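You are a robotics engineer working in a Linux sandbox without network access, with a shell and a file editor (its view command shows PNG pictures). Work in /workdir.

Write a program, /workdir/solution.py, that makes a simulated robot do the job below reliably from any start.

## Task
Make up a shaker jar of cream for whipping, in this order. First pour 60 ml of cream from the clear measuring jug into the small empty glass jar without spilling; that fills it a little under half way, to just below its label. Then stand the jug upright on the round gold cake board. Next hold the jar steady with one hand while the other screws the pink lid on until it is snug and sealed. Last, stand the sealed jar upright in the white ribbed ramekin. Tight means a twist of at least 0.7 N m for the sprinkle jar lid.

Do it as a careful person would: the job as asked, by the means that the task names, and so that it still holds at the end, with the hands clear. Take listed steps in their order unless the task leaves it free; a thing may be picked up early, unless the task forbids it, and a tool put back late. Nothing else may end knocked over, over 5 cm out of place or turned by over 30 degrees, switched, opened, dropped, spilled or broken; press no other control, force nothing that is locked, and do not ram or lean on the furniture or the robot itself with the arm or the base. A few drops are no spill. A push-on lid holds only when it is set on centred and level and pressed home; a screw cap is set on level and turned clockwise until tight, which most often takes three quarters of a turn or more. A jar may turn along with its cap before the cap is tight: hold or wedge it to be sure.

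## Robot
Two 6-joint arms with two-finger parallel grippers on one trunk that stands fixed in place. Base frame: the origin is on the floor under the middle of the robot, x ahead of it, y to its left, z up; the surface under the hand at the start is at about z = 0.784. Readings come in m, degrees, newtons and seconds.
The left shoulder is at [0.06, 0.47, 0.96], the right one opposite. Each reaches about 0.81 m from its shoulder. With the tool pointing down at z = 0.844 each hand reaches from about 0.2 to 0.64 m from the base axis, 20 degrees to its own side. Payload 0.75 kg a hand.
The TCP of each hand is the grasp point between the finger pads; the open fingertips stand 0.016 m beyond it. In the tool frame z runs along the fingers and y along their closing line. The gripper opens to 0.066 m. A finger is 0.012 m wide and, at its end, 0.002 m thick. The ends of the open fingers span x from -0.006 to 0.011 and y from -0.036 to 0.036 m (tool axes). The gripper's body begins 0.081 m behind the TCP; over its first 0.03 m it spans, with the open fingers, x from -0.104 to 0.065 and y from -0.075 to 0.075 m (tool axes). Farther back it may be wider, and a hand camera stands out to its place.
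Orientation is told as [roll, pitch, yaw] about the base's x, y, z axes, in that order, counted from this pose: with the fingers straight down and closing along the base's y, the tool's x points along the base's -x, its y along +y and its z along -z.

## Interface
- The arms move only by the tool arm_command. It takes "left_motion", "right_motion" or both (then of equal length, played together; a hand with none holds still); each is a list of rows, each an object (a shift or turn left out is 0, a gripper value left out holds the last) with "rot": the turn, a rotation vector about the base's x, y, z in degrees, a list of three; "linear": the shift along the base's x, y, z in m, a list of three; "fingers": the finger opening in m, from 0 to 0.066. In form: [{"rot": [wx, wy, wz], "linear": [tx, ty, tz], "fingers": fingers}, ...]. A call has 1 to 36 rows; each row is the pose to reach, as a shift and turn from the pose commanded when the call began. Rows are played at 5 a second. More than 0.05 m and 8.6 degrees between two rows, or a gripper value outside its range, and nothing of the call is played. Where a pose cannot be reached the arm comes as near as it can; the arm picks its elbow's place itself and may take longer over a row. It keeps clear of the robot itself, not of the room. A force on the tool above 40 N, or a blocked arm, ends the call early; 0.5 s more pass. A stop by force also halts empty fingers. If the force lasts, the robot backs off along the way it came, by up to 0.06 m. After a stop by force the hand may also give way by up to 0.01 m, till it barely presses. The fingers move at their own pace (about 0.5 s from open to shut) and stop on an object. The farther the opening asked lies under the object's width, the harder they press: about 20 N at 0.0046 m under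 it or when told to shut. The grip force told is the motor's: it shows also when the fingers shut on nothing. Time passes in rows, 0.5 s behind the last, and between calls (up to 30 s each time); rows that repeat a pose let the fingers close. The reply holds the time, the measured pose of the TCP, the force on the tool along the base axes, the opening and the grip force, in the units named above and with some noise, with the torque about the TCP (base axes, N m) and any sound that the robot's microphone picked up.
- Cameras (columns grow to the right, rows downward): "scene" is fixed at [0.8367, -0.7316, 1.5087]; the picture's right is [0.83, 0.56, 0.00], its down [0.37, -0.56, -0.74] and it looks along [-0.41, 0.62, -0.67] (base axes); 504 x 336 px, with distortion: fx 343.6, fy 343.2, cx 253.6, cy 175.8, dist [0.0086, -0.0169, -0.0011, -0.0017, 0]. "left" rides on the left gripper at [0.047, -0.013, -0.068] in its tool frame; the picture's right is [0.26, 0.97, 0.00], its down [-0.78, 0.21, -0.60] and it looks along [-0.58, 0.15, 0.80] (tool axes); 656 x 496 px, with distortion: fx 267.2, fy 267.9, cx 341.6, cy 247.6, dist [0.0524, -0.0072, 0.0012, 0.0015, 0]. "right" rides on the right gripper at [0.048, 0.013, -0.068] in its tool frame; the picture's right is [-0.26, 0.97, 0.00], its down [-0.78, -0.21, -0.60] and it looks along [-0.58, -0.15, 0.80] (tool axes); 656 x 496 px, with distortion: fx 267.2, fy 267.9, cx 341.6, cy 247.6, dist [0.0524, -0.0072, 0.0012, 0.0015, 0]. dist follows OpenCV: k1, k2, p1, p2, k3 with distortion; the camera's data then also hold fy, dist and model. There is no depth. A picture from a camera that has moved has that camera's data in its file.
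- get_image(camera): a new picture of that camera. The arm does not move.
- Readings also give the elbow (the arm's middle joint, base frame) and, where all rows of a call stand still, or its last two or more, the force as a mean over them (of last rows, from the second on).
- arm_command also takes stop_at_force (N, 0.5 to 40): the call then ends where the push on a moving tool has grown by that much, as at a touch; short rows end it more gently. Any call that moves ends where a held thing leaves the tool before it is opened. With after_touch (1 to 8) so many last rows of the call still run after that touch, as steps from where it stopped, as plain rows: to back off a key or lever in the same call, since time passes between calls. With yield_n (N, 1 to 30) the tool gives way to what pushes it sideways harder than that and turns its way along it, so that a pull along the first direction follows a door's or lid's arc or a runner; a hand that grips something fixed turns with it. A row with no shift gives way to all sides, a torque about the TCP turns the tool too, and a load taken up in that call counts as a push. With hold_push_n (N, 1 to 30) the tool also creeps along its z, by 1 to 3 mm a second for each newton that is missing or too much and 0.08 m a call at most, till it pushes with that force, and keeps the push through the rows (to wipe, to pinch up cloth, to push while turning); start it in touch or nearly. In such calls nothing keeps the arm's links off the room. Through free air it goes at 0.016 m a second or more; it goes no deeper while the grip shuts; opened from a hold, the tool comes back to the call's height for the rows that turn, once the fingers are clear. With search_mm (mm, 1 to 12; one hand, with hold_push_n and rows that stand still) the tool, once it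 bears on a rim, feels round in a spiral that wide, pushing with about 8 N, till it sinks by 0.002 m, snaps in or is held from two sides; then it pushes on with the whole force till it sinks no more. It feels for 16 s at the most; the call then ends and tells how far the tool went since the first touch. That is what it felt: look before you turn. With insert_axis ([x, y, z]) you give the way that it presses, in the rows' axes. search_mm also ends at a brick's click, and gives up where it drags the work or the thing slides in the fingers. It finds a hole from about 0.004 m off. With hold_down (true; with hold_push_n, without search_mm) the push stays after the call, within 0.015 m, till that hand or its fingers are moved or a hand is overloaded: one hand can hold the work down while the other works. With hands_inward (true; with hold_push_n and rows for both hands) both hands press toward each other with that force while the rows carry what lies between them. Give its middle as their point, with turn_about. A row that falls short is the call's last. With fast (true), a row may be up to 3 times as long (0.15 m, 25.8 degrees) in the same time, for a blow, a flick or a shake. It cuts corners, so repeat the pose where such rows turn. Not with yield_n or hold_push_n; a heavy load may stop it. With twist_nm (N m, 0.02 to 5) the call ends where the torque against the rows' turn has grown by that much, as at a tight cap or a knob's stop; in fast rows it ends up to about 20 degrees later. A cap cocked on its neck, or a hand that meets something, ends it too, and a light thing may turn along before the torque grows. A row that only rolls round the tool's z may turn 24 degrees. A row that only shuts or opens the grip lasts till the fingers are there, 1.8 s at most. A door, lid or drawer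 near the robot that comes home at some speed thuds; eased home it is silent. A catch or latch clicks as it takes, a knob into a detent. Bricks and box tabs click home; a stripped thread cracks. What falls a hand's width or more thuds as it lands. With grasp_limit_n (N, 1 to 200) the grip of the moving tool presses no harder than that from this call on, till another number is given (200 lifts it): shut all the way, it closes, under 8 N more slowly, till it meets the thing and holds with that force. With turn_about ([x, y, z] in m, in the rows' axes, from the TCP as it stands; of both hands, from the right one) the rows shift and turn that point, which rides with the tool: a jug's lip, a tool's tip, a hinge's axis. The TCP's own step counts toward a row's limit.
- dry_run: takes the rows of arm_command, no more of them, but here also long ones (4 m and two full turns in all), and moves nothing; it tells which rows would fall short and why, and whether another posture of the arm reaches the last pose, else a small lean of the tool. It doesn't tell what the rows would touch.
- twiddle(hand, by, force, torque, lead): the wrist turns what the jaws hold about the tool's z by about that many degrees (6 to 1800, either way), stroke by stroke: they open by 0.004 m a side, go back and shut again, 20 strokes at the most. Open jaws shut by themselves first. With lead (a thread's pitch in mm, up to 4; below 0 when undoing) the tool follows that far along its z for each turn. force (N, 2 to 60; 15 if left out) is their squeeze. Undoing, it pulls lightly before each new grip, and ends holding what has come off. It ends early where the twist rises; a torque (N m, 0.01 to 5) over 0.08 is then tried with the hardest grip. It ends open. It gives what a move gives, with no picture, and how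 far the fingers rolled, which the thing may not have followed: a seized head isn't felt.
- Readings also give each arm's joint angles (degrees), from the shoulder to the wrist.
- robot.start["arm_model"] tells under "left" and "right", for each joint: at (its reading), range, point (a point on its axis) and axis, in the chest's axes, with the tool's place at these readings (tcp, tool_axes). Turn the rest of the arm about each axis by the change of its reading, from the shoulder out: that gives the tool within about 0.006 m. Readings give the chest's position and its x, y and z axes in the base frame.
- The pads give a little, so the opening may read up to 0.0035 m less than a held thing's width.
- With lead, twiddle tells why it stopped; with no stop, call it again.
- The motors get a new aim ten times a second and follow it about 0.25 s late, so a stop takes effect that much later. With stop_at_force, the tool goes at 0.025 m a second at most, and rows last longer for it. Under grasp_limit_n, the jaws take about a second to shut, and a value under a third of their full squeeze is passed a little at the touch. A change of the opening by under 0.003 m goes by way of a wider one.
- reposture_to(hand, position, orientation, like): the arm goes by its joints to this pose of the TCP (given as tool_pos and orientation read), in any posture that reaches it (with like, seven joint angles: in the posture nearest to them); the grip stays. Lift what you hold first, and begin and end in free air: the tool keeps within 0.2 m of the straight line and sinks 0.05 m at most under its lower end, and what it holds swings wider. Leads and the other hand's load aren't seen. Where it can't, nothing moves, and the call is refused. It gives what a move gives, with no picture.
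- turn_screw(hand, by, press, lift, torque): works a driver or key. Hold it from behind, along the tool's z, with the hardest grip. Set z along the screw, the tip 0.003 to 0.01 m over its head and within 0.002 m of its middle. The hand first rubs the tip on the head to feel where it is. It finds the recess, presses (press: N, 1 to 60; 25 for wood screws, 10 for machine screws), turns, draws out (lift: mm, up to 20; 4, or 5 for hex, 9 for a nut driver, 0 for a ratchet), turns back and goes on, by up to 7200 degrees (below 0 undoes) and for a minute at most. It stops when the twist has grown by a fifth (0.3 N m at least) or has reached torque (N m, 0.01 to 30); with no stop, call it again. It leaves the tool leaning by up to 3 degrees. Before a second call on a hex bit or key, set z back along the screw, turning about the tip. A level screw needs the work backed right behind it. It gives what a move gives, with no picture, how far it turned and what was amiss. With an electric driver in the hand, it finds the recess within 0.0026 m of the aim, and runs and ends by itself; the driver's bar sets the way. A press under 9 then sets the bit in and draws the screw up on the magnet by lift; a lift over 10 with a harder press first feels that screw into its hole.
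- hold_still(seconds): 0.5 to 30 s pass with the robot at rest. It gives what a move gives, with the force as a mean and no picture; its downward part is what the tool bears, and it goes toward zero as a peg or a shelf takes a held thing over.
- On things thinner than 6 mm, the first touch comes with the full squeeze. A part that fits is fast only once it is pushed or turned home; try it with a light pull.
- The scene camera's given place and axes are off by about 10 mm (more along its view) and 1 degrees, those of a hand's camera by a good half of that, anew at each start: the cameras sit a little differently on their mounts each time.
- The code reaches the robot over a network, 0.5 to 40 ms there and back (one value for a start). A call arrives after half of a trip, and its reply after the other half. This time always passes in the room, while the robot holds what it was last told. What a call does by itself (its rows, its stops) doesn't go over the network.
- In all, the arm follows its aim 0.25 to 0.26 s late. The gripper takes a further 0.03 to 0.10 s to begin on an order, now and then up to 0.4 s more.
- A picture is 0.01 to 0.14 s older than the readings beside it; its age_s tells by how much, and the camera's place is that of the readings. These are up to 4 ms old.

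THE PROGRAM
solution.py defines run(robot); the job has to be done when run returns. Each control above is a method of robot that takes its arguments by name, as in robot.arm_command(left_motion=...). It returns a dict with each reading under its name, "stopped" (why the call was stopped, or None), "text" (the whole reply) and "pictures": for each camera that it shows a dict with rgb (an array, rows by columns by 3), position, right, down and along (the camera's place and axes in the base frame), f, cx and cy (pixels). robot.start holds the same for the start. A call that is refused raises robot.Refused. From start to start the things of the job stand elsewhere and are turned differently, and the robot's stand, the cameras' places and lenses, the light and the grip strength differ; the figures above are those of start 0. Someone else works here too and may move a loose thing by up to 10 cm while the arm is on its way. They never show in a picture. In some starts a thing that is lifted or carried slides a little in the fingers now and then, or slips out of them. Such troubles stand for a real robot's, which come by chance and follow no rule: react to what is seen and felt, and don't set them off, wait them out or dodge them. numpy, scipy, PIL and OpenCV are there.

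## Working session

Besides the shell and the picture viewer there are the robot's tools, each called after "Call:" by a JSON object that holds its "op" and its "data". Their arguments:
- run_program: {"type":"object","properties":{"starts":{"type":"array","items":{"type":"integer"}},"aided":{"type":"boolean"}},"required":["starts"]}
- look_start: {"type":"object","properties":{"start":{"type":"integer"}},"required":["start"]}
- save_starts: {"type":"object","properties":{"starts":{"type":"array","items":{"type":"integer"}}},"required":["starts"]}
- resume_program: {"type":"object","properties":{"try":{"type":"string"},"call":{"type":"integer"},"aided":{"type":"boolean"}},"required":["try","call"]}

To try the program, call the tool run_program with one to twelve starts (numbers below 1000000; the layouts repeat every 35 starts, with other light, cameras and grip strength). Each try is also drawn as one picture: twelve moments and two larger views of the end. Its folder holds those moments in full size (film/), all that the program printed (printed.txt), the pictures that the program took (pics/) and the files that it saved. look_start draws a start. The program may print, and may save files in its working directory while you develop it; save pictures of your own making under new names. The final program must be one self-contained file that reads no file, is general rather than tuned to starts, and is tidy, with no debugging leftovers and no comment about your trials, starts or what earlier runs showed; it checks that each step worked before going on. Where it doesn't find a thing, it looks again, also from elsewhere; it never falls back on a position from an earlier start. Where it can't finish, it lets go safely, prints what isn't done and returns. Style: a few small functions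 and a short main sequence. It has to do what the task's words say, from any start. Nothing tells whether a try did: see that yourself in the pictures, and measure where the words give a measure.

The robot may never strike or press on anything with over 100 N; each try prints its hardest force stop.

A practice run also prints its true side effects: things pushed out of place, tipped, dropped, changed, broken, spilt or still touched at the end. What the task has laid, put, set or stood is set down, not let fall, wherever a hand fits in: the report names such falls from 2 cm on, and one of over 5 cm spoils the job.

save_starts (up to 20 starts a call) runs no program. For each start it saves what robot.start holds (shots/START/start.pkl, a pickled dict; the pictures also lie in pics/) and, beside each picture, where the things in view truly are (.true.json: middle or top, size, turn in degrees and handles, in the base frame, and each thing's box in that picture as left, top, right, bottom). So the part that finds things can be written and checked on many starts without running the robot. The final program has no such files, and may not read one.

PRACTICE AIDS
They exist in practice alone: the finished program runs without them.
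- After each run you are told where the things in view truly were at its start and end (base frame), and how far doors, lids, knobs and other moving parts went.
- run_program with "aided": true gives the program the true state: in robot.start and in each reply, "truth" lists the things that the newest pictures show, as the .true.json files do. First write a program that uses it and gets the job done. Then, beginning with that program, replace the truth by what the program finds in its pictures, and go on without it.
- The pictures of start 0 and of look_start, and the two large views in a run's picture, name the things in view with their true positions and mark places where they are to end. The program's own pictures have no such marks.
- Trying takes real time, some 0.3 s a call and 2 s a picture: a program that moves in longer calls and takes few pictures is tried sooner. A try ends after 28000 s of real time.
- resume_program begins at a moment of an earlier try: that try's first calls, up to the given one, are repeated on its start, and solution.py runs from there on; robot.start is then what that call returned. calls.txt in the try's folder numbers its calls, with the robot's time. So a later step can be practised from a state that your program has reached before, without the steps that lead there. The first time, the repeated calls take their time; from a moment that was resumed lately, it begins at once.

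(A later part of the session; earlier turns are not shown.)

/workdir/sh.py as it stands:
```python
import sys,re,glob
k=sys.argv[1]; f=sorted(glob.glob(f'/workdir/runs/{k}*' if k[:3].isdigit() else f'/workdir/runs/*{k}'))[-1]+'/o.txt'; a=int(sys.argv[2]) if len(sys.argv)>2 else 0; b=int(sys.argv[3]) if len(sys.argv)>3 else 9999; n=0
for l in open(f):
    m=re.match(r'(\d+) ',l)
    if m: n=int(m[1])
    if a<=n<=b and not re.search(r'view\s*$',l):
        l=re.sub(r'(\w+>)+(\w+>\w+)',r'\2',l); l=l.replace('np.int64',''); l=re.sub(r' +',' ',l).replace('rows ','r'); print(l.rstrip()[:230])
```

```bash
cd /workdir && cat src/d_calib.py src/e_arm.py src/f_plan.py
```

```text
# ---------------------------------------------------------------- calibration

class Model:
    """How an arm differs from its readings: camera turn and shift, joint offsets and shoulder shift."""

    SPREAD = np.r_[[0.25] * 3, [0.005] * 3, [0.4] * 3, [2.0] * 3, 0.003, 0.002, 0.002]

    def __init__(self, side):
        self.side, self.errors = side, np.zeros(15)

    def limbs(self, q):
        return [shift(*self.errors[12:]) @ pose for pose in limbs(self.side, q + self.errors[6:12])]

    def tool(self, q):
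        return self.limbs(q)[2]

    def joints(self, pose, bend):
        return inverse(self.side, shift(*-self.errors[12:]) @ pose, bend) - self.errors[6:12]

    def camera(self, q, told):
        mount = np.linalg.inv(forward(self.side, q)) @ told
        return self.tool(q) @ shift(*self.errors[3:6]) @ mount @ nudge(self.errors[:3], (0, 0, 0))


def fit_models(views, spots, sightings, noise):
    """Adjust the arm models and the things' places to sightings (view index, name, points, pixels, normals).

    Returns each thing's mean miss in pixels.
    """
    names = sorted({sighting[1] for sighting in sightings})
    models = list({view.arm.model: None for view in views})
    counts = [len(sighting[2]) for sighting in sightings]
    shot = np.repeat([sighting[0] for sighting in sightings], counts)
    thing = np.repeat([names.index(sighting[1]) for sighting in sightings], counts)
    points, pixels, normals = (np.concatenate(column) for column in list(zip(*sightings))[2:])
    owner = np.array([models.index(view.arm.model) for view in views])
    q, told = np.array([view.q for view in views]), np.array([view.told for view in views])
    lens = np.array([view.lens for view in views])[shot].T[..., None]
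    poses = told.copy()

    def misses(x):
        for i, model in enumerate(models):
            model.errors = x[15 * i:15 * i + 15] * Model.SPREAD
            poses[owner == i] = model.camera(q[owner == i], told[owner == i])
        feet = np.insert(x[15 * len(models):].reshape(-1, 2), 2, TABLE, 1)
        shown = project(lens, poses[shot], (points + feet[thing])[:, None])[:, 0]
        miss = np.sum((shown - pixels) * normals, 1) / noise
        return np.r_[miss / (1 + miss**2) ** 0.35, x[:15 * len(models)]]

    guess = np.concatenate([model.errors / Model.SPREAD for model in models] + [spots[name] for name in names])
    x = least_squares(misses, guess, x_scale='jac', ftol=1e-4, max_nfev=15).x
    miss = np.abs(misses(x)[:len(thing)]) * noise
    spots.update(zip(names, x[15 * len(models):].reshape(-1, 2)))
    for view, pose in zip(views, poses):
        view.pose = pose
    return {name: miss[thing == i].mean() for i, name in enumerate(names)}


def calibrate(views, spots):
    """Find the arms' errors from many views: first by the things' middles, then by their outlines."""
    for span, noise in ((0.11, 5.0), (0.03, 3.0)):
        middles = []
        for (i, view), name in itertools.product(enumerate(views), ('board', 'lid', 'jug')):
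            spot = search([view], name, spots[name], span)
            if spot is not None:
                middle = np.tile(KINDS[name].height * UP, (2, 1))
                middles.append((i, name, middle, view.project(moved(on_table(spot), middle)), np.eye(2)))
        fit_models(views, spots, middles, noise)
    spots['jar'] = search(views, 'jar')
    for reach, noise in ((5, 2.0), (3, 1.0), (2, 0.7)):
        edges = [(i, name, *outline(view, KINDS[name], on_table(spots[name]), reach))
                 for i, view in enumerate(views) for name in ('board', 'lid', 'jug', 'jar') if spots[name] is not None]
        miss = fit_models(views, spots, edges, noise)
    return miss


# ---------------------------------------------------------------- arms

OPEN = 0.066
PARKED = np.array([0.0, -20, 90, 0, 90, 0])
SAG = np.array([0, -1, -0.35, 0, 0, 0])
FRICTION = np.array([0.12, 1.1, 0.45, 0.3, 0.45, 0.33])
GRIPPED = {'jug': (0.0015, 0.024), 'jar': (0.044, 0.056), 'lid': (0.036, 0.047), 'shaker': (0.036, 0.047)}


class Arm:
    """One arm. Its joints stick, so each is commanded beyond its aim by its sag and its friction."""

    def __init__(self, cell, side):
        self.cell, self.side, self.model = cell, side, Model(side)
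        self.sag, self.friction = SAG.copy(), FRICTION.copy()
        self.aim = self.command = self.q
        self.load, self.grip, self.bare_sag = None, None, None

    def reading(self, name):
        return np.array(self.cell.reply[f'{self.side}_{name}'])

    @property
    def q(self):
        coarse = np.delete(self.reading('joint angles'), 2) * JOINT_SIGNS[self.side]
        roll, pitch, yaw = self.reading('orientation')
        told = shift(*self.reading('tool_pos')) @ turn('z', yaw) @ turn('y', pitch) @ turn('x', roll) @ pointing(90)
        fine = inverse(self.side, told, np.sign(coarse[4]))
        return fine if np.abs(fine - coarse).max() < 0.3 else coarse

    @property
    def pose(self):
        return self.model.tool(self.q)

    @property
    def bend(self):
        return np.sign(self.q[4])

    @property
    def gap(self):
        return float(self.reading('finger_gap'))

    @property
    def load_pose(self):
        return self.pose @ np.linalg.inv(self.grip)

    def grips(self, name):
        least, most = GRIPPED[name]
        return least < self.gap < most

    def jump(self, q):
        """Go to q by the joints, through free air."""
        pose = forward(self.side, q + self.sag)
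        angles = Rotation.from_matrix((pose @ pointing(90))[:3, :3]).as_euler('xyz', degrees=True)
        stopped = self.cell.call('reposture_to', hand=self.side, position=place(pose).tolist(),
                                 orientation=angles.tolist(), like=np.insert(q * JOINT_SIGNS[self.side], 2, 0).tolist())
        self.aim, self.command = q, q + self.sag
        if stopped or np.abs(self.q - q).max() > 15:
            self.aim = self.command = self.q
            raise Trouble(stopped or f'the {self.side} arm took another posture')

    def play(self, commands, fingers=None, **options):
        """Play joint commands as rows. Returns True if the twist asked for in options ended them."""
        for first in range(0, len(commands), 36):
            begin, part = forward(self.side, self.command), np.array(commands[first:first + 36])
            rows = [{'linear': (place(pose) - place(begin)).tolist(), 'rot': rotation_between(begin, pose).tolist(),
                     **({} if fingers is None else {'fingers': fingers})} for pose in forward(self.side, part)]
            stopped = self.cell.call('arm_command', **{f'{self.side}_motion': rows}, **options)
            self.command = part[-1]
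            if stopped:
                self.aim = self.command = self.q
                if 'torque grew' in stopped:
                    return True
                raise Trouble(stopped)
        return False

    def follow(self, path, learn=True):
        """Follow a joint path; in free air, learn sag and friction from where the arm comes to rest."""
        way = np.clip(np.diff([self.q, *path], axis=0) / 0.08, -1, 1)
        commands = path + self.sag + self.friction * way
        self.play([*commands, commands[-1], commands[-1], path[-1] + self.sag])
        self.aim = path[-1]
        if learn:
            miss, share = np.clip(self.aim - self.q, -1.5, 1.5), 0.8 if len(path) > 1 else 0.5
            self.sag = np.clip(self.sag + share * miss * np.abs(way[-1]), SAG - 2.5, SAG + 2.5)
            self.friction = np.clip(self.friction + (1 - share) * miss * way[-1], 0.2 * FRICTION, 1.6 * FRICTION)

    def swing(self, q):
        count = int(np.abs(q - self.q).max() / 2.5) + 1
        self.follow(np.linspace(self.q, q, count + 1)[1:])

    def trace(self, poses, learn=True):
        path = self.model.joints(poses, self.bend)
        if not np.abs(np.diff([self.q, *path], axis=0)).max() < 30:
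            raise Trouble(f'the {self.side} arm cannot follow its way')
        self.follow(path, learn)

    def glide(self, *poses, learn=True, **pace):
        self.trace(route(self.pose, *poses, **pace), learn)

    @property
    def miss(self):
        return place(self.pose) - place(self.model.tool(self.aim))

    def settle(self, within=0.001):
        for _ in range(4):
            if length(self.miss) > within or np.abs(self.aim - self.q).max() > 600 * within:
                self.follow(self.aim[None])

    def set_fingers(self, gap):
        self.play([self.command] * 2, fingers=gap)
        if gap and abs(self.gap - gap) > 0.003:
            self.cell.call('hold_still', seconds=0.7)


class Cell:
    """The robot, its latest readings, and where the things are known to stand."""

    def __init__(self, robot):
        self.robot, self.reply = robot, robot.start
        self.arms = self.left, self.right = Arm(self, 'left'), Arm(self, 'right')
        self.names, self.things = ['board', 'ramekin', 'jug', 'jar', 'lid'], {}
        self.free_spots, self.clutter = [], [(0.5, 0, 1, 0.16)]
        self.calibrated, self.cream_left = False, 207e-6
        self.dice = np.random.default_rng(0)

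    def call(self, control, **arguments):
        """Use one of the robot's controls. Returns why it ended early, if it did."""
        try:
            self.reply = getattr(self.robot, control)(**arguments)
        except self.robot.Refused as refusal:
            raise Trouble(f'{control} was refused: {refusal}') from refusal
        return self.reply['stopped'] or ('out of reach' if 'out of reach' in self.reply['text'] else None)

    def view(self, arm=None, wait=0.5):
        """A new picture from that arm's camera, or else from the scene camera."""
        camera = arm.side if arm else 'scene'
        if arm and wait:
            self.call('hold_still', seconds=wait)
        return View(self.robot.get_image(camera=camera)['pictures'][camera], arm)

    def other(self, arm):
        return self.right if arm is self.left else self.left

    def holder(self, name):
        return next((arm for arm in self.arms if arm.load == name), None)

    def shape(self, name):
        return partial(cream_points, self.cream_left) if name == 'jug' else None

    def floor(self, name, spot):
        """The height of what the thing stands on at that spot."""
        base, radius, height = ('ramekin', 0.03, 0.011) if name == 'shaker' else ('board', 0.06, 0.002)
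        return height if name != base and length(spot - self.spot(base)) < radius else 0.0

    @contextmanager
    def supposing(self, name, pose):
        """Lets a job be planned as if the thing stood at that pose."""
        real, loads = self.things[name], [arm.load for arm in self.arms]
        self.things[name], self.left.load, self.right.load = pose, None, None
        yield
        self.things[name], self.left.load, self.right.load = real, *loads

    def spot(self, name):
        return place(self.things[name])[:2]

    def posts(self, without=()):
        """Upright cylinders (x, y, radius, top) that the hands must keep clear of."""
        skipped = {'board', self.left.load, self.right.load, *without}
        posts = [(*place(pose)[:2], KINDS[name].radius, place(pose)[2] - TABLE + KINDS[name].top)
                 for name, pose in self.things.items() if name not in skipped]
        if 'jug' in self.things.keys() - skipped:
            posts += [(*place(self.things['jug'] @ shift(x))[:2], 0.016, 0.146) for x in (-0.056, 0.07, 0.088)]
        return np.array([*posts, *self.clutter])


# ---------------------------------------------------------------- planning

LENS_AT = np.array([0.047, 0, -0.068])
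HAND_BALLS = np.array([(0.051, 0.009, -0.08, 0.014), (0.051, -0.009, -0.08, 0.014), (-0.087, 0, -0.114, 0.03),
                       (-0.005, 0, -0.125, 0.036), (0, 0, -0.165, 0.036), (0, 0, -0.2, 0.04)]
                      + [(0, y, -0.09, 0.022) for y in (-0.058, -0.03, 0, 0.03, 0.058)])
FINGER_BALLS = np.array([(0.0025, 0.001, 0.01, 0.007), (0.002, 0.003, -0.004, 0.01), (0.009, 0.009, -0.022, 0.011),
                         (-0.007, 0.009, -0.022, 0.011), (0.017, 0.014, -0.044, 0.013), (-0.017, 0.014, -0.044, 0.013)])
LOAD_BALLS = {'lid': np.array([(0, 0, 0.016, 0.023)]),
              **dict.fromkeys(('jar', 'shaker'), np.array([(0, 0, 0.021, 0.027), (0, 0, 0.065, 0.027)])),
              'jug': np.array([(0, 0, 0.06, 0.056), (0, 0, 0.11, 0.06), (0.094, 0, 0.036, 0.012)]
                              + [(*point, 0.018) for point in circle(0.037, 0.016, 10)])}
PLATFORM_FRONT, PLATFORM_TOP = 0.18, 0.832
AMPLE, ENOUGH = 0.02, 0.006


def balls_at(poses, balls):
    centres = moved(poses, balls[:, :3])
    return np.concatenate([centres, np.broadcast_to(balls[:, 3:], centres.shape[:-1] + (1,))], -1)


def arm_balls(arm, q, gap):
    """Balls (x, y, z, radius) that cover the forearm and the hand."""
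    _, wrist, tool = arm.model.limbs(q)
    finger = FINGER_BALLS + (0, gap / 2, 0, 0)
    forearm = np.array([(0, 0, -back, 0.036) for back in np.arange(0.055, FOREARM, 0.06)])
    return np.concatenate([balls_at(tool, np.r_[HAND_BALLS, finger, finger * (1, -1, 1, 1)]), balls_at(wrist, forearm)], -2)


def all_balls(arm, q=None):
    """The balls of the arm and its load as it stands, or over all the postures q."""
    q = arm.q if q is None else np.asarray(q)
    balls = [arm_balls(arm, q, arm.gap)]
    if arm.load:
        balls.append(balls_at(arm.model.tool(q) @ np.linalg.inv(arm.grip), LOAD_BALLS[arm.load]))
    return np.concatenate(balls, -2).reshape(-1, 4)


def clearance(balls, posts, others):
    """The least distance from each set of balls to the posts, the robot's own stand and the other balls."""
    def outside(across, above):
        return np.where(np.minimum(across, above) > 0, np.hypot(across, above), np.maximum(across, above))

    flat = balls.reshape(-1, 4)
    posts = np.r_[posts, [(*shoulder[:2], 0.075, 0.22) for shoulder in SHOULDER.values()]]
    gaps = [outside(cdist(flat[:, :2], posts[:, :2]) - posts[:, 2], flat[:, 2:3] - TABLE - posts[:, 3]).min(1),
            outside(flat[:, 0] - PLATFORM_FRONT, flat[:, 2] - PLATFORM_TOP),
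            np.where(flat[:, 2] - flat[:, 3] < TABLE - 0.007, 0, np.inf)]
    if len(others):
        gaps.append((cdist(flat[:, :3], others[:, :3]) - others[:, 3]).min(1) - 0.015)
    return (np.min(gaps, 0) - flat[:, 3]).reshape(balls.shape[:-1]).min(-1)


def raised(arm, q, part=1.0):
    """The posture with the arm swung up about its shoulder, that part of the way to above all things."""
    tool = place(arm.model.tool(q)) - SHOULDER[arm.side]
    out = np.maximum(length(tool[..., :2]) * np.cos(np.radians(bearing(tool) - q[..., 0])), 0.2)
    angle = np.clip(np.degrees((TABLE + 0.27 - SHOULDER[arm.side][2] - tool[..., 2]) / out), 0, 55)
    return q - np.multiply.outer(angle * part, [0, 1, 0, 0, 0, 0])


def rate(arm, ways, bend, posts, gap=OPEN, others=(), load=None, swung=True):
    """Room to spare, up to AMPLE, on each of many ways of tool poses; below zero where a way is barred.

    A degree from a joint's limit counts as a millimetre. If swung, the arm swings down to a way's first pose.
    The load is given by its balls in the tool's axes.
    """
    q = arm.model.joints(ways, bend)
    spare = np.minimum(np.minimum(q - JOINT_LOW, JOINT_HIGH - q).min(-1), bend * q[..., 4] - 8).min(-1)
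    smooth = (np.abs(np.diff(q, axis=1)) < 100).all((1, 2))
    room = np.where(smooth & (spare > 0), np.minimum(spare / 1000, AMPLE), -1.0)
    fit = np.flatnonzero(room > 0)
    for some in np.array_split(fit, len(fit) // 200 + 1) if len(fit) else ():
        postures = np.concatenate([q[some]] + [raised(arm, q[some, :1], part) for part in (0.15, 0.35, 0.6, 1) if swung], 1)
        balls = arm_balls(arm, postures, gap)
        if load is not None:
            balls = np.concatenate([balls, balls_at(arm.model.tool(postures), load)], -2)
        room[some] = np.minimum(room[some], clearance(balls, posts, others).min(1))
    return room


def sees(tools, point, screens=()):
    """For each tool pose, whether its camera has the point in its picture, past the open fingers and the balls screens."""
    ray = moved(np.linalg.inv(tools), point[None])[:, 0] - LENS_AT
    ahead, upward, aside = ray @ (-0.59, 0, 0.81), ray @ (0.81, 0, 0.59), np.abs(ray[:, 1])
    shown = (aside < 0.95 * ahead) & (np.abs(upward) < 0.8 * ahead - 0.2 * aside)
    for to_finger in (0.018, 0.044):
        reach = to_finger / (aside + 1e-9)
        x, _, z = (LENS_AT + ray * reach[:, None]).T
        shown &= (reach > 1) | (z > 0.018) | (np.abs(x - 0.001) > 0.017 - 0.36 * z)
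    if len(screens):
        way, balls = moved(tools, LENS_AT[None])[:, 0] - point, screens[:, :3] - point
        along = np.clip(way @ balls.T / length(way)[:, None] ** 2, 0, 1)
        shown &= (length(along[..., None] * way[:, None] - balls) > screens[:, 3]).all(1)
    return shown


def travel(arm, q):
    """Bring an empty hand to the posture q by way of the air above all things."""
    cell = arm.cell
    if length(raised(arm, arm.q) - arm.q) > 3:
        arm.swing(raised(arm, arm.q))
    above, folded = raised(arm, q), np.r_[0, PARKED[1:3], 0, 0, 0]
    keep = np.array([1, 0, 0, 1, 1, 1])
    choices = [[above], [arm.q * keep + folded, above * keep + folded, above], [PARKED, above]]

    def room(stops):
        postures = np.concatenate([np.linspace(a, b, 15)[1:] for a, b in zip([arm.q] + stops, stops)])
        return min(clearance(arm_balls(arm, postures, arm.gap), cell.posts(), all_balls(cell.other(arm))).min(), AMPLE)

    stops = max(choices, key=room)
    if room(stops) < 0:
        raise Trouble(f'no free way for the {arm.side} arm')
    for stop in stops:
        arm.jump(stop)
    if length(above - q) > 0:
        arm.swing(q)


def park(arm):
    if np.abs(arm.q - PARKED).max() > 5:
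        travel(arm, PARKED)
```

```bash
cd /workdir && cat src/g_look.py src/h_move.py
```

```text
# ---------------------------------------------------------------- looking

SLIDING = np.array([0, 0, 0, 0.01, 0.01, 0])
LANDMARKS = ('board', 'lid', 'jug')


def tour(arm, spots, count):
    """Views of the spots from postures high above the table that are as unlike each other as can be."""
    cell = arm.cell
    q = cell.dice.uniform([10, -25, 35, -90, 25, -170], [70, 40, 130, 90, 115, 170], (30000, 6))
    q[:, 0] *= JOINT_SIGNS[arm.side][0]
    x, _, z = place(forward(arm.side, q)).T
    q = q[(x > 0.2) & (z > TABLE + 0.27) & (z < TABLE + 0.44)]
    shown = sum(sees(arm.model.tool(q), np.r_[spot, TABLE]) for spot in spots)
    shown = shown * (clearance(arm_balls(arm, q, OPEN), cell.posts(), all_balls(cell.other(arm))) > 0.04)
    q = q[shown == shown.max()]
    chosen = [q[0]]
    while len(chosen) < count:
        chosen.append(q[cdist(q, chosen, 'seuclidean', V=q.var(0) + 1).min(1).argmax()])
    views = []
    while chosen:
        travel(arm, chosen.pop(np.abs(chosen - arm.q).max(1).argmin()))
        views.append(cell.view(arm))
    park(arm)
    return views


def locate(cell, name, views, span=0.14):
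    """The thing's pose, if the views show it standing within span of where it was."""
    known = cell.things.get(name, on_table((0.45, -0.05)))
    spot = search(views, name, place(known)[:2], span)
    if spot is None:
        return None
    pose = on_table(spot, bearing(known[:2, 0]), cell.floor(name, spot))
    return fit_outline(views, name, pose, pose, SLIDING, cell.shape(name))


def take_stock(cell, views):
    """Find all the things that are not in a hand, and the free parts of the table."""
    for name in cell.names:
        if not cell.holder(name):
            spans = (0.14, 0.36) if name in cell.things else (0.36,)
            pose = next((pose for span in spans if (pose := locate(cell, name, views, span)) is not None), None)
            if pose is None:
                raise Trouble(f'the {name} is not to be seen')
            if name == 'jug':
                yaws = np.arange(-180, 180, 0.5)
                yaw = yaws[np.argmax(sum(handle_match(view, pose @ turn('z', yaws)) for view in views))]
                pose = pose @ turn('z', yaw)
            cell.things[name] = pose
    cell.free_spots, cell.clutter = table_map(views, {name: cell.spot(name) for name in cell.things})


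def survey(cell):
    """Look at the table from many sides, calibrate the arms by what they show, and find the things."""
    scene = cell.view()
    spots = {name: spot for name in LANDMARKS if (spot := search([scene], name)) is not None}
    for arm in cell.arms:
        arm.jump(PARKED)
    views = [view for arm in cell.arms for view in tour(arm, [(0.45, -0.05), *spots.values()], 11)]
    for name in set(LANDMARKS) - set(spots):
        found = [spot for view in views if (spot := search([view], name)) is not None]
        if not found:
            raise Trouble(f'the {name} is not to be seen')
        spots[name] = np.median(found, 0)
    if max(calibrate(views, spots).values()) > 0.7:
        raise Trouble('the views do not agree with each other')
    cell.calibrated = True
    take_stock(cell, views)


def look_around(cell):
    if not cell.calibrated:
        return survey(cell)
    eyes = [arm for arm in cell.arms if not arm.load]
    take_stock(cell, [view for arm in eyes for view in tour(arm, [*map(cell.spot, cell.things)], 6 // len(eyes))])


def lookouts(point, dips=(62, 50, 38)):
    """Tool poses all round the point with the camera turned to it, the better ones first."""
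    choices = itertools.product((0.2, 0.26, 0.33, 0.42), dips, (0, 180), range(0, 360, 15))
    distance, dip, roll, yaw = np.array(list(choices)).T
    sight = shift(*point) @ turn('z', yaw) @ pointing(dip) @ turn('z', roll)
    return sight @ shift(z=-distance) @ turn('y', 25) @ shift(*-LENS_AT)


def choose_lookout(eye, tools, points, others, screens):
    """A posture, from those tool poses, that is clear of the others and shows the points past the screens, or None."""
    posts = eye.cell.posts()
    room = np.concatenate([rate(eye, tools[:, None], bend, posts, others=others) for bend in (1, -1)])
    q = np.concatenate([eye.model.joints(tools, bend) for bend in (1, -1)])[room > ENOUGH]
    merit = (room - np.tile(np.linspace(0, 0.012, len(tools)), 2))[room > ENOUGH] - 2e-5 * np.abs(q - eye.q).max(1)
    aside = posts[cdist(posts[:, :2], points[:, :2]).min(1) > posts[:, 2] + 0.03]
    things = [(x, y, TABLE + top - radius * part, radius) for x, y, radius, top in aside for part in (0.7, 1.7)]
    shown = np.mean([sees(eye.model.tool(q), point, np.array([*screens, *things])) for point in points], 0)
    return q[np.argmax(merit + 0.05 * shown + (shown > 0.7))] if (shown > 0.7).any() else None


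def watch(eye, name, pose, others, screens):
    """Bring the eye to where it sees the thing at that pose past the screens, out of the way of the others."""
    kind = KINDS[name]
    points = moved(pose, circle(0.7 * kind.radius, kind.height, 4))
    q = choose_lookout(eye, lookouts(points.mean(0)), points, others, screens)
    if q is None:
        raise Trouble(f'no view of the {name}')
    travel(eye, q)


def confirm(cell, name, eye):
    """Make sure that the thing still stands where it is known to."""
    pose = locate(cell, name, [cell.view(eye)])
    if pose is None or length(place(pose)[:2] - cell.spot(name)) > 0.005:
        raise Trouble(f'the {name} is not where it was')


# ---------------------------------------------------------------- picking and placing

Plan = namedtuple('Plan', 'name arm bend grip start height goal room')

STAND_OFF = shift(z=np.array([-0.068, -0.034, 0]))
HANDLE_GRIPS = [shift(0.0955, 0, 0.095) @ turn('z', side) @ pointing(5) @ shift(z=0.013) for side in (90, -90)]
HANDLE_TOP_GRIPS = [shift(0.077, 0, 0.124) @ turn('z', side) @ pointing(90) for side in (0, 180)]
JAR_GRIPS = [shift(z=0.047) @ pointing(dip) @ shift(z=-0.003) for dip in (30, 48)]
LID_GRIPS = [shift(z=0.009) @ pointing(dip) @ shift(z=-0.009) for dip in (90, 65, 48)]
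SHAKER_GRIPS = [shift(z=0.0875) @ pointing(dip) @ shift(z=-0.006) for dip in (90, 70, 50, 35)]


def opening(name):
    return 0.034 if name == 'jug' else OPEN


def any_way_round(poses):
    return (np.reshape(poses, (-1, 1, 4, 4)) @ turn('z', np.arange(0, 360, 15))).reshape(-1, 4, 4)


def load_room(cell, name, poses, without=()):
    return clearance(balls_at(poses, LOAD_BALLS[name]), cell.posts([name, *without]), ())


def take_room(arm, name, grip, bend, others=()):
    """The poses as which the thing may be gripped, and for each the room there is to do so."""
    pose, posts = arm.cell.things[name], arm.cell.posts([name])
    if arm.load == name:
        return arm.load_pose[None], np.array([AMPLE])
    poses = pose[None] if name == 'jug' else any_way_round(pose)
    return poses, rate(arm, (poses @ grip)[:, None] @ STAND_OFF, bend, posts, opening(name), others)


def carry_way(plan, **pace):
    return route(lifted(plan.start, plan.height), lifted(plan.goal, plan.height), **pace) @ plan.grip


def plans(cell, name, arms, grips, goals, others=()):
    """Ways to take the thing to one of the goals, the roomiest and shortest first.

    A goal is a pose to set it down at, or a row of poses for it to pass through.
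    """
    holder, posts, gap = cell.holder(name), cell.posts([name]), opening(name)
    ends, options = goals if goals.ndim == 3 else goals[:, 0], []
    for arm, bend, grip in [(holder, holder.bend, holder.grip)] if holder else itertools.product(arms, (1, -1), grips):
        starts, take = take_room(arm, name, grip, bend, others)
        if take.max() > ENOUGH:
            ways = (goals @ grip)[:, None] @ STAND_OFF if goals.ndim == 3 else goals @ grip
            room = np.minimum.outer(take, rate(arm, ways, bend, posts, gap, others, swung=goals.ndim == 3))
            effort = cdist(*(arm.model.joints(poses @ grip, bend) for poses in (starts, ends)))
            merit = np.where(room > ENOUGH, room - 3e-5 * effort - 1e-5 * len(options), -1)
            options += [(merit[i, j], Plan(name, arm, bend, grip, starts[i], 0, ends[j], room[i, j]))
                        for j, i in enumerate(merit.argmax(0)) if merit[i, j] > -1]
    for _, plan in sorted(options, key=lambda option: -option[0]):
        lowest = max(plan.start[2, 3] - TABLE, plan.goal[2, 3] - TABLE, 0.018)
        load = balls_at(np.linalg.inv(plan.grip), LOAD_BALLS[name])
        for height in sorted({max(height, lowest) for height in (0, 0.04, 0.075, 0.12)}):
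            way = carry_way(plan._replace(height=height), step=0.025, swing=8)
            if rate(plan.arm, way[None], plan.bend, posts, gap, others, load, swung=False)[0] > ENOUGH:
                yield plan._replace(height=height)
                break


def best(choices, what):
    choice = next(choices, None)
    if choice is None:
        raise Trouble(f'no way to {what}')
    return choice


def swept(arm, tools, bend, bare=False):
    q = arm.model.joints(tools, bend)
    return arm_balls(arm, q, arm.gap).reshape(-1, 4) if bare else all_balls(arm, q)


def grasp(arm, name, tool, bend, eye):
    """Close the hand on the thing at that tool pose, while the eye checks that the thing stays put."""
    cell, way = arm.cell, tool @ STAND_OFF
    q = arm.model.joints(way, bend)
    arm.set_fingers(opening(name))
    if eye is not arm:
        park(arm)
        postures = [*q, *(raised(arm, q[0], part) for part in (0.3, 0.6, 1))]
        watch(eye, name, cell.things[name], all_balls(arm, postures), all_balls(arm, q[:2]))
    travel(arm, q[0])
    confirm(cell, name, eye)
    arm.glide(way[1])
    arm.settle(0.0015)
    confirm(cell, name, eye)
    arm.glide(tool, step=0.006, learn=False)
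    arm.set_fingers(0)
    if not arm.grips(name):
        raise Trouble(f'the fingers missed the {name}')


def pick_up(cell, plan, eye):
    arm = plan.arm
    grasp(arm, plan.name, plan.start @ plan.grip, plan.bend, eye)
    arm.load, arm.grip, arm.bare_sag = plan.name, plan.grip, arm.sag
    arm.glide(lifted(plan.start, 0.018) @ arm.grip, step=0.004)
    arm.settle(0.002)
    inspect(arm, eye)


def inspect(arm, *eyes):
    """See how the load sits in the hand."""
    cell, name = arm.cell, arm.load
    views = [cell.view(eye) for eye in eyes]
    pose = fit_outline(views, name, arm.load_pose, arm.pose, IN_HAND[name], cell.shape(name))
    if pose is None or not arm.grips(name):
        raise Trouble(f'the {name} is not as it should be in the hand')
    arm.grip = np.linalg.inv(pose) @ arm.pose


IN_HAND = {'jug': np.array([1.5, 3, 4, 0.003, 0.001, 0.002]), 'jar': np.array([0, 0, 0, 0.004, 0.002, 0.004]),
           'lid': np.array([0, 0, 0, 0.004, 0.002, 0.004]), 'shaker': np.array([0, 0, 0, 0.004, 0.002, 0.004])}


def carry(plan):
    arm = plan.arm
    arm.trace(route(arm.load_pose, lifted(arm.load_pose, plan.height), lifted(plan.goal, plan.height)) @ arm.grip)


def put_down(arm, goal):
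    name = arm.load
    arm.glide(shift(z=0.008) @ goal @ arm.grip, step=0.006)
    arm.settle(0.002)
    arm.sag = arm.bare_sag
    arm.glide(shift(z=-0.003) @ goal @ arm.grip, step=0.002, learn=False)
    arm.cell.things[name] = goal
    let_go(arm, opening(name))


def let_go(arm, gap):
    arm.set_fingers(gap)
    arm.load = None
    arm.glide(arm.pose @ STAND_OFF[0], learn=False)


def transfer(cell, plan, onto=None):
    """Pick the thing up, unless it is held already, and set it down at the plan's goal."""
    arm, eye = plan.arm, cell.other(plan.arm)
    if not arm.load:
        pick_up(cell, plan, eye)
    tools = np.concatenate([carry_way(plan, step=0.04, swing=15), plan.goal @ plan.grip @ STAND_OFF])
    watch(eye, plan.name, plan.goal, swept(arm, tools, plan.bend), swept(arm, tools[-4:-2], plan.bend, bare=True))
    if onto:
        confirm(cell, onto, eye)
    carry(plan)
    inspect(arm, eye)
    if onto:
        confirm(cell, onto, eye)
    put_down(arm, plan.goal)
    confirm(cell, plan.name, eye)
    park(eye)
    park(arm)


def room_of(choices):
    return next((choice[0].room for choice in choices), 0)


def resting_poses(cell, name):
    """Poses at which the thing could be set down on the table, the nearest first; the jug's suit the right hand."""
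    here = cell.spot(name)
    for spot in sorted([here, *cell.free_spots], key=lambda spot: length(spot - here)):
        poses = on_table(spot, bearing(spot - SHOULDER['right'][:2]) - np.array([60, 45] if name == 'jug' else [0]))
        if length(spot - cell.spot('board')) > 0.095 + KINDS[name].radius:
            yield from poses[load_room(cell, name, poses) > (0.01 if spot is here else 0.04)]


def make_room(cell, name, grips, room):
    """If the job ahead has little room, or the thing is in a hand, set it down where the job has more."""
    for wanted in (0.014, 0.008):
        if not cell.holder(name) and room() > 0.75 * wanted:
            return
        for pose in resting_poses(cell, name):
            with cell.supposing(name, pose):
                better = room() > wanted
            goals = pose[None] if name == 'jug' else any_way_round(pose)
            if better and (plan := next(plans(cell, name, cell.arms, grips, goals), None)):
                return transfer(cell, plan)
```

```bash
cd /workdir && cat src/i_pour.py src/j_screw.py src/k_main.py; cat fake.py t9.py
```

```text
# ---------------------------------------------------------------- pouring

LIP = np.array([-0.0705, 0, 0.145])
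PORTION = 60e-6
LEVELS, FILL_LEVEL = np.arange(0.003, 0.042, 0.00025), 0.0353
READY_TILT, BRINK_TILT, LAST_TILT = 54, 61, 77


def pouring(jar, heading, tilt):
    """The jug's pose when it is tilted toward the heading, with its lip nearing the jar's mouth as the tilt grows."""
    back = np.interp(tilt, (0, 45, BRINK_TILT), (0.045, 0.012, 0.001))
    height = np.interp(tilt, (0, 20, 40, READY_TILT, BRINK_TILT), (0.172, 0.16, 0.13, 0.118, 0.106))
    lip = shift(*place(jar)) @ turn('z', heading) @ shift(-back, 0, height)
    return lip @ turn('y', tilt) @ turn('z', 180) @ shift(*-LIP)


def level_lookouts(jar):
    """Tool poses that put the camera level with the cream in the filled jar."""
    distance, dip, yaw = np.array([*itertools.product((0.15, 0.18, 0.22), (30, 42, 18, 50), range(0, 360, 10))]).T
    return shift(*place(jar)) @ turn('z', yaw) @ shift(-distance, 0, 0.042) @ pointing(dip) @ shift(*-LENS_AT)


def pour_plans(cell):
    """Ways to bring the jug to the jar, each with the left arm's postures for watching the jug and the level."""
    jar = cell.things['jar']
    ways = pouring(jar, np.arange(0, 360, 10)[:, None], np.array([0, 20, 40, READY_TILT, BRINK_TILT, LAST_TILT]))
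    for plan in plans(cell, 'jug', [cell.right], HANDLE_GRIPS, ways[load_room(cell, 'jug', ways, ['jar']).min(1) > 0.01]):
        heading = bearing(-plan.goal[:2, 0])
        others = np.concatenate([swept(plan.arm, pouring(jar, heading, np.arange(0, 80, 11)) @ plan.grip, plan.bend),
                                 *balls_at(pouring(jar, heading, np.arange(0, 80, 11)), LOAD_BALLS['jug'])])
        ready = pouring(jar, heading, READY_TILT)
        points = np.array([place(jar) + 0.075 * UP, *moved(ready, np.array([(-0.05, 0, 0.05), (0, 0, 0)]))])
        screens = swept(plan.arm, ready @ plan.grip, plan.bend, bare=True)
        high = choose_lookout(cell.left, lookouts(points[:2].mean(0), (62, 50)), points, others, screens)
        low = choose_lookout(cell.left, level_lookouts(jar), moved(jar, circle(0.02, 0.02, 4)), others, screens)
        if high is not None and low is not None:
            yield plan, high, low


def far_wall(view, jar):
    """The colours on the jar's far wall: a row for each of the LEVELS."""
    sides = turn('z', bearing(place(jar) - place(view.pose)) + np.linspace(-60, 60, 41))
    wall = place(jar) + place(sides @ shift(0.024)) + LEVELS[:, None, None] * UP
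    return cv2.blur(np.nan_to_num(sample(view.colour, view.project(wall))), (5, 1))


def cream_level(wall, empty):
    """The height up to which the wall looks unlike that of the empty jar."""
    change = np.min([np.abs((wall - np.roll(empty, rows, 0)) / (0.2, 0.035, 0.05)).max(2) for rows in range(-6, 7)], 0)
    return LEVELS[np.argmax(np.cumsum(ramp(change, 0.4, 1).mean(1) - 0.55))]


def tilt_jug(arm, pose_at, first, last, step=1.5):
    arm.trace(pose_at(np.linspace(first, last, int(abs(last - first) / step) + 2)[1:]) @ arm.grip)


def fill(cell, pose_at):
    """Tilt the jug on from the brink, the slower the fuller the jar, and tilt it back in time."""
    arm, jar = cell.right, cell.things['jar']
    empty = far_wall(cell.view(cell.left), jar)
    tilt_jug(arm, pose_at, READY_TILT, BRINK_TILT, step=0.8)
    tilt, level = BRINK_TILT, 0
    while level < FILL_LEVEL - 0.002 and tilt < LAST_TILT - 5:
        step = 0.5 if level < 0.012 else 0.35 if level < 0.027 else 0.15
        tilt_jug(arm, pose_at, tilt, tilt + step)
        tilt += step
        level = cream_level(far_wall(cell.view(cell.left, wait=0), jar), empty)
    tilt_jug(arm, pose_at, tilt, BRINK_TILT, step=4)
    return cream_level(far_wall(cell.view(cell.left, wait=2), jar), empty)


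def arrange(cell):
    """See that the jug, the lid and the jar stand where the hands can work with them."""
    make_room(cell, 'jug', HANDLE_GRIPS + HANDLE_TOP_GRIPS,
              lambda: max(take_room(cell.right, 'jug', HANDLE_GRIPS[0], -1)[1][0], room_of(pour_plans(cell))))
    bring_lid_in_reach(cell)
    make_room(cell, 'jar', JAR_GRIPS, lambda: (room := lid_room(cell)) and min(room, room_of(pour_plans(cell))))


def pour_cream(cell):
    arrange(cell)
    plan, high, low = best(pour_plans(cell), 'pour')
    arm, eye = cell.right, cell.left
    pose_at = partial(pouring, cell.things['jar'], bearing(-plan.goal[:2, 0]))
    pick_up(cell, plan, eye)
    travel(eye, high)
    confirm(cell, 'jar', eye)
    carry(plan)
    inspect(arm, eye)
    tilt_jug(arm, pose_at, 0, READY_TILT)
    arm.settle()
    inspect(arm, eye)
    confirm(cell, 'jar', eye)
    travel(eye, low)
    level = fill(cell, pose_at)
    cell.cream_left -= PORTION
    tilt_jug(arm, pose_at, BRINK_TILT, 0)
    park(eye)


def park_jug(cell):
    board = cell.spot('board')
    if cell.holder('jug') or length(cell.spot('jug') - board) > 0.02:
        goals = any_way_round(on_table(board, height=0.002))
        transfer(cell, best(plans(cell, 'jug', cell.arms, HANDLE_GRIPS + HANDLE_TOP_GRIPS, goals), 'move the jug'), 'board')


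# ---------------------------------------------------------------- screwing the lid on

HOLD_GRIP = shift(z=0.054) @ pointing(12) @ shift(z=-0.003)
STROKE_START, STROKE = 18, 80
LID_HOVER, LID_SEAT = 0.112, 0.0835


def holds(cell, name):
    """Sides from which the right hand can hold the jar while the left turns its lid, each with its room to spare."""
    sides = any_way_round(on_table(cell.spot(name)))
    strokes = sides[:, None] @ shift(z=LID_HOVER) @ turn('z', STROKE_START - STROKE * np.arange(3) / 2)
    room = np.minimum(rate(cell.right, (sides @ HOLD_GRIP)[:, None] @ STAND_OFF, -1, cell.posts([name])),
                      rate(cell.left, strokes @ LID_GRIPS[0], 1, cell.posts([name]), swung=False))
    return [(sides[i], room[i]) for i in np.argsort(-room) if room[i] > ENOUGH]


def lid_plans(cell):
    """Ways to bring the lid over the jar, each with the side from which the jar is held."""
    for side, room in holds(cell, 'jar'):
        holder = swept(cell.right, side @ HOLD_GRIP, -1) - (0, 0, 0, 0.018)
        goal = side @ shift(z=LID_HOVER) @ turn('z', [[STROKE_START]])
        for plan in itertools.islice(plans(cell, 'lid', [cell.left], LID_GRIPS[:1], goal, holder), 1):
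            yield plan._replace(room=min(room, plan.room)), side


def lid_room(cell):
    with cell.supposing('jug', on_table(cell.spot('board'), -45)):
        return room_of(lid_plans(cell))


def bring_lid_in_reach(cell):
    make_room(cell, 'lid', LID_GRIPS, lambda: take_room(cell.left, 'lid', LID_GRIPS[0], 1)[1].max())


def set_lid_on(cell):
    bring_lid_in_reach(cell)
    make_room(cell, 'jar', JAR_GRIPS, lambda: room_of(lid_plans(cell)))
    plan, side = best(lid_plans(cell), 'put the lid on')
    arm, holder = cell.arms
    grasp(holder, 'jar', side @ HOLD_GRIP, -1, arm)
    pick_up(cell, plan, arm)
    carry(plan)
    arm.settle()
    inspect(arm, arm, holder)
    arm.glide(lifted(plan.goal, 0.098) @ arm.grip, step=0.004)
    arm.settle(0.0007)
    arm.glide(lifted(plan.goal, LID_SEAT - 0.006) @ arm.grip, step=0.003, learn=False)
    cell.names, cell.things['shaker'] = ['board', 'ramekin', 'jug', 'shaker'], cell.things.pop('jar')
    del cell.things['lid']
    arm.load = None


def twist(arm, angle, step, **options):
    count = int(np.ceil(abs(angle) / step))
    return arm.play(arm.command + np.outer(np.arange(1, count + 1) * angle / count, [0, 0, 0, 0, 0, 1]), **options)


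def screw_lid(cell):
    arm, holder = cell.arms
    set_lid_on(cell)
    for _ in range(2):
        twist(arm, STROKE, 10, twist_nm=0.3)
        arm.set_fingers(0.056)
        twist(arm, -STROKE, 20)
        arm.set_fingers(0)
    twist(arm, 70, 8, twist_nm=0.8)
    let_go(arm, OPEN)
    park(arm)
    let_go(holder, OPEN)
    park(holder)


def seat_jar(cell):
    ramekin = cell.spot('ramekin')
    if cell.holder('shaker') or length(cell.spot('shaker') - ramekin) > 0.012:
        goals = any_way_round(on_table(ramekin, height=0.011))
        transfer(cell, best(plans(cell, 'shaker', cell.arms, SHAKER_GRIPS, goals), 'move the jar'), 'ramekin')


# ---------------------------------------------------------------- the job

def run(robot):
    cell = Cell(robot)
    look_around(cell)
    for step in (pour_cream, park_jug, screw_lid, seat_jar):
        step(cell)
from d import *
class Fake:
    class Refused(Exception): pass
    def __init__(s):
        s.q={h:PARKED.copy() for h in('left','right')}; s.gap={h:.066 for h in s.q}; s.start=s.rep()
    def rep(s):
        r={'stopped':None,'text':''}
        for h,q in s.q.items():
            p=forward(h,q); r[h+'_tool_pos']=place(p); r[h+'_orientation']=Rotation.from_matrix((p@pointing(90))[:3,:3]).as_euler('xyz',degrees=True)
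            r[h+'_joint angles']=np.insert(q*JOINT_SIGNS[h],2,0); r[h+'_finger_gap']=s.gap[h]
        return r
def fakecell(s,rng=None):
    t=truth(s); c=Cell(Fake()); ap=[x for cam in('left','right','scene') for x in json.load(open(f'/workdir/shots/{s}/pics/000_{cam}.true.json'))['things'] if 'apron' in x['name'] ]
    rad={'board':.085,'ramekin':.045,'jug':.075,'jar':.026,'lid':.022,'cup':.022}
    if 'cup' not in t: t['cup']=(t['board']+t['ramekin'])/2+(.08,.03)
    if rng is not None:
        n=rng.choice(['jug','jar','lid','ramekin','board'])
        for k in range(100):
            a=rng.uniform(0,6.3); p=t[n]+rng.uniform(.03,.1)*np.array([np.cos(a),np.sin(a)])
            if p[0]>.2+rad[n] and all(length(p-t[m])>rad[n]+rad[m]+.02 for m in rad if m!=n): t[n]=p; break
        t['yaw']=rng.uniform(-180,180)
    for n in c.names: c.things[n]=on_table(t[n],t['yaw'] if n=='jug' else 0)
    c.clutter=np.array([(*t['cup'],.027,.06)]+[(*a['centre'][:2],.15,.1) for a in ap[:1]])
    c.free_spots=np.array([(x,y) for x in np.arange(.255,.8,.03) for y in np.arange(-.42,.4,.03)]); c.calibrated=True
    return c
from fake import *
import sys
def desc(p):
    g=[f'{k[:-6]}{i}' for k,v in vars(main).items() if k.endswith('_GRIPS') for i,x in enumerate(v) if x is p.grip]
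    return f"[{p.name} {p.arm.side[0]}{p.bend:+.0f} {g[0] if g else ''} {place(p.start)[:2].round(2)}->{place(p.goal)[:2].round(2)} turn {wrap(bearing(p.goal[:2,0])-bearing(p.start[:2,0])):.0f} h{p.height*1000:.0f} r{p.room*1000:.0f}]"
def tf(cell,plan,onto=None): print(desc(plan),end=' '); cell.things[plan.name]=plan.goal
main.transfer=tf
rng=np.random.default_rng(int(sys.argv[1])) if len(sys.argv)>1 else None
for s in range(35):
    c=fakecell(s,rng); t0=time.time(); print(s,end=' ')
    try:
        arrange(c); make_room(c,'jug',HANDLE_GRIPS+HANDLE_TOP_GRIPS,lambda:room_of(pour_plans(c)))
        p,hi,lo=best(pour_plans(c),'pour'); print('POUR',desc(p)[5:16],desc(p).split('turn')[1],end=' ')
        c.things['jug']=p.goal; c.right.load='jug'; c.right.grip=p.grip; c.robot.q['right']=c.right.model.joints(p.goal@p.grip,p.bend); c.reply=c.robot.rep()
        main.transfer=lambda cell,plan,onto=None:(print(desc(plan).split('[')[1]+desc(plan).split('turn')[1],end=' '),cell.things.update({plan.name:plan.goal}))
        park_jug(c); c.right.load=None; t=main.transfer; main.transfer=tf
        bring_lid_in_reach(c); make_room(c,'jar',JAR_GRIPS,lambda:room_of(lid_plans(c))); p,side=best(lid_plans(c),'lid'); print('LID',round(bearing(side[:2,0])),round(p.room*1000),end=' ')
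        c.things['shaker']=c.things.pop('jar'); del c.things['lid']; main.transfer=t; seat_jar(c)
    except Trouble as e: print('!!!!!!!!',e,{n:c.spot(n).round(2) for n in c.things},end='')
    main.transfer=tf
    print(f'{time.time()-t0:.0f}s',flush=True)
```

```bash
cd /workdir && python sh.py 016_start11 60 | tail -40; echo ======; python sh.py 016_start34 55 | tail -30
```

```text
82 93.8 l grasp>settle r4 p [399. 210.8 48.2] q6 -141 gap 66.1 0N tz -0.12
 FIT lid ((21), 21) [ 0. 0. 0. -2.9 3.1 0. ] ~lid(397.9,228.8,7.5 y0.0 t0.0)
85 97.2 l grasp>glide r9 p [400.2 225.3 17.5] q6 -141 gap 65.9 0N tz 0.05
86 99.3 l grasp>set_fingers r2 p [399.8 225.1 17.4] q6 -141 gap 42.5 31N tz 0.08 lid(401,227,7 y-90 t0)
87 101.4 l pick_up>glide r8 p [400. 225.5 35.1] q6 -141 gap 42.5 30N tz 0.02 ~lid(400.0,229.3,25.4 y89.9 t0.3) lid(401,227,25 y-90 t1)
 FIT lid ((7), 7) [0. 0. 0. 0.3 0. 0.1] NONE
TROUBLE the lid is not as it should be in the hand @ pick_up>inspect
Traceback (most recent call last):
 File "solution.py", line 1366, in run
 try: _run(_R(robot))
 ~~~~^^^^^^^^^^^
 File "solution.py", line 1274, in run
 step(cell)
 ~~~~^^^^^^
 File "solution.py", line 1336, in _g
 r = f(*a, **k)
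 File "solution.py", line 1162, in pour_cream
 arrange(cell)
 ~~~~~~~^^^^^^
 File "solution.py", line 1157, in arrange
 bring_lid_in_reach(cell)
 ~~~~~~~~~~~~~~~~~~^^^^^^
 File "solution.py", line 1220, in bring_lid_in_reach
 make_room(cell, 'lid', LID_GRIPS, lambda: take_room(cell.left, 'lid', LID_GRIPS[0], 1)[1].max())
 ~~~~~~~~~^^^^^^^^^^^^^^^^^^^^^^^^^^^^^^^^^^^^^^^^^^^^^^^^^^^^^^^^^^^^^^^^^^^^^^^^^^^^^^^^^^^^^^^
 File "solution.py", line 1079, in make_room
 return transfer(cell, plan)
 File "solution.py", line 1041, in transfer
 pick_up(cell, plan, eye)
 ~~~~~~~^^^^^^^^^^^^^^^^^
 File "solution.py", line 1336, in _g
 r = f(*a, **k)
 File "solution.py", line 999, in pick_up
 inspect(arm, eye)
 ~~~~~~~^^^^^^^^^^
 File "solution.py", line 1008, in inspect
 raise Trouble(f'the {name} is not as it should be in the hand')
<run_path>.Trouble: the lid is not as it should be in the hand

END 89 real 157s {'jug': (0.267, -0.072, 0.856, 8.0, 0), 'jar': (0.308, 0.072, 0.83, -49.0, 0), 'board': (0.598, -0.096, 0.785, -1.0, 0), 'ramekin': (0.587, 0.204, 0.807, -88.0, 0), 'lid': (0.401, 0.227, 0.809, -90.0, 1), 'cup': (
======
 File "solution.py", line 1366, in run
 try: _run(_R(robot))
 ~~~~^^^^^^^^^^^
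 File "solution.py", line 1274, in run
 step(cell)
 ~~~~^^^^^^
 File "solution.py", line 1336, in _g
 r = f(*a, **k)
 File "solution.py", line 1166, in pour_cream
 pick_up(cell, plan, eye)
 ~~~~~~~^^^^^^^^^^^^^^^^^
 File "solution.py", line 1336, in _g
 r = f(*a, **k)
 File "solution.py", line 995, in pick_up
 grasp(arm, plan.name, plan.start @ plan.grip, plan.bend, eye)
 ~~~~~^^^^^^^^^^^^^^^^^^^^^^^^^^^^^^^^^^^^^^^^^^^^^^^^^^^^^^^^
 File "solution.py", line 982, in grasp
 travel(arm, q[0])
 ~~~~~~^^^^^^^^^^^
 File "solution.py", line 773, in travel
 arm.jump(stop)
 ~~~~~~~~^^^^^^
 File "solution.py", line 537, in jump
 stopped = self.cell.call('reposture_to', hand=self.side, position=place(pose).tolist(),
 orientation=angles.tolist(), like=np.insert(q * JOINT_SIGNS[self.side], 2, 0).tolist())
 File "solution.py", line 614, in call
 raise Trouble(f'{control} was refused: {refusal}') from refusal
<run_path>.Trouble: reposture_to was refused: it found no way there; nothing moved

END 107 real 199s {'jug': (0.365, -0.117, 0.856, 169.0, 0), 'jar': (0.394, 0.028, 0.83, -94.0, 0), 'board': (0.625, -0.228, 0.785, 171.0, 0), 'ramekin': (0.562, 0.16, 0.807, 10.0, 0), 'lid': (0.419, 0.114, 0.791, -107.0, 0), 'cup'
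```

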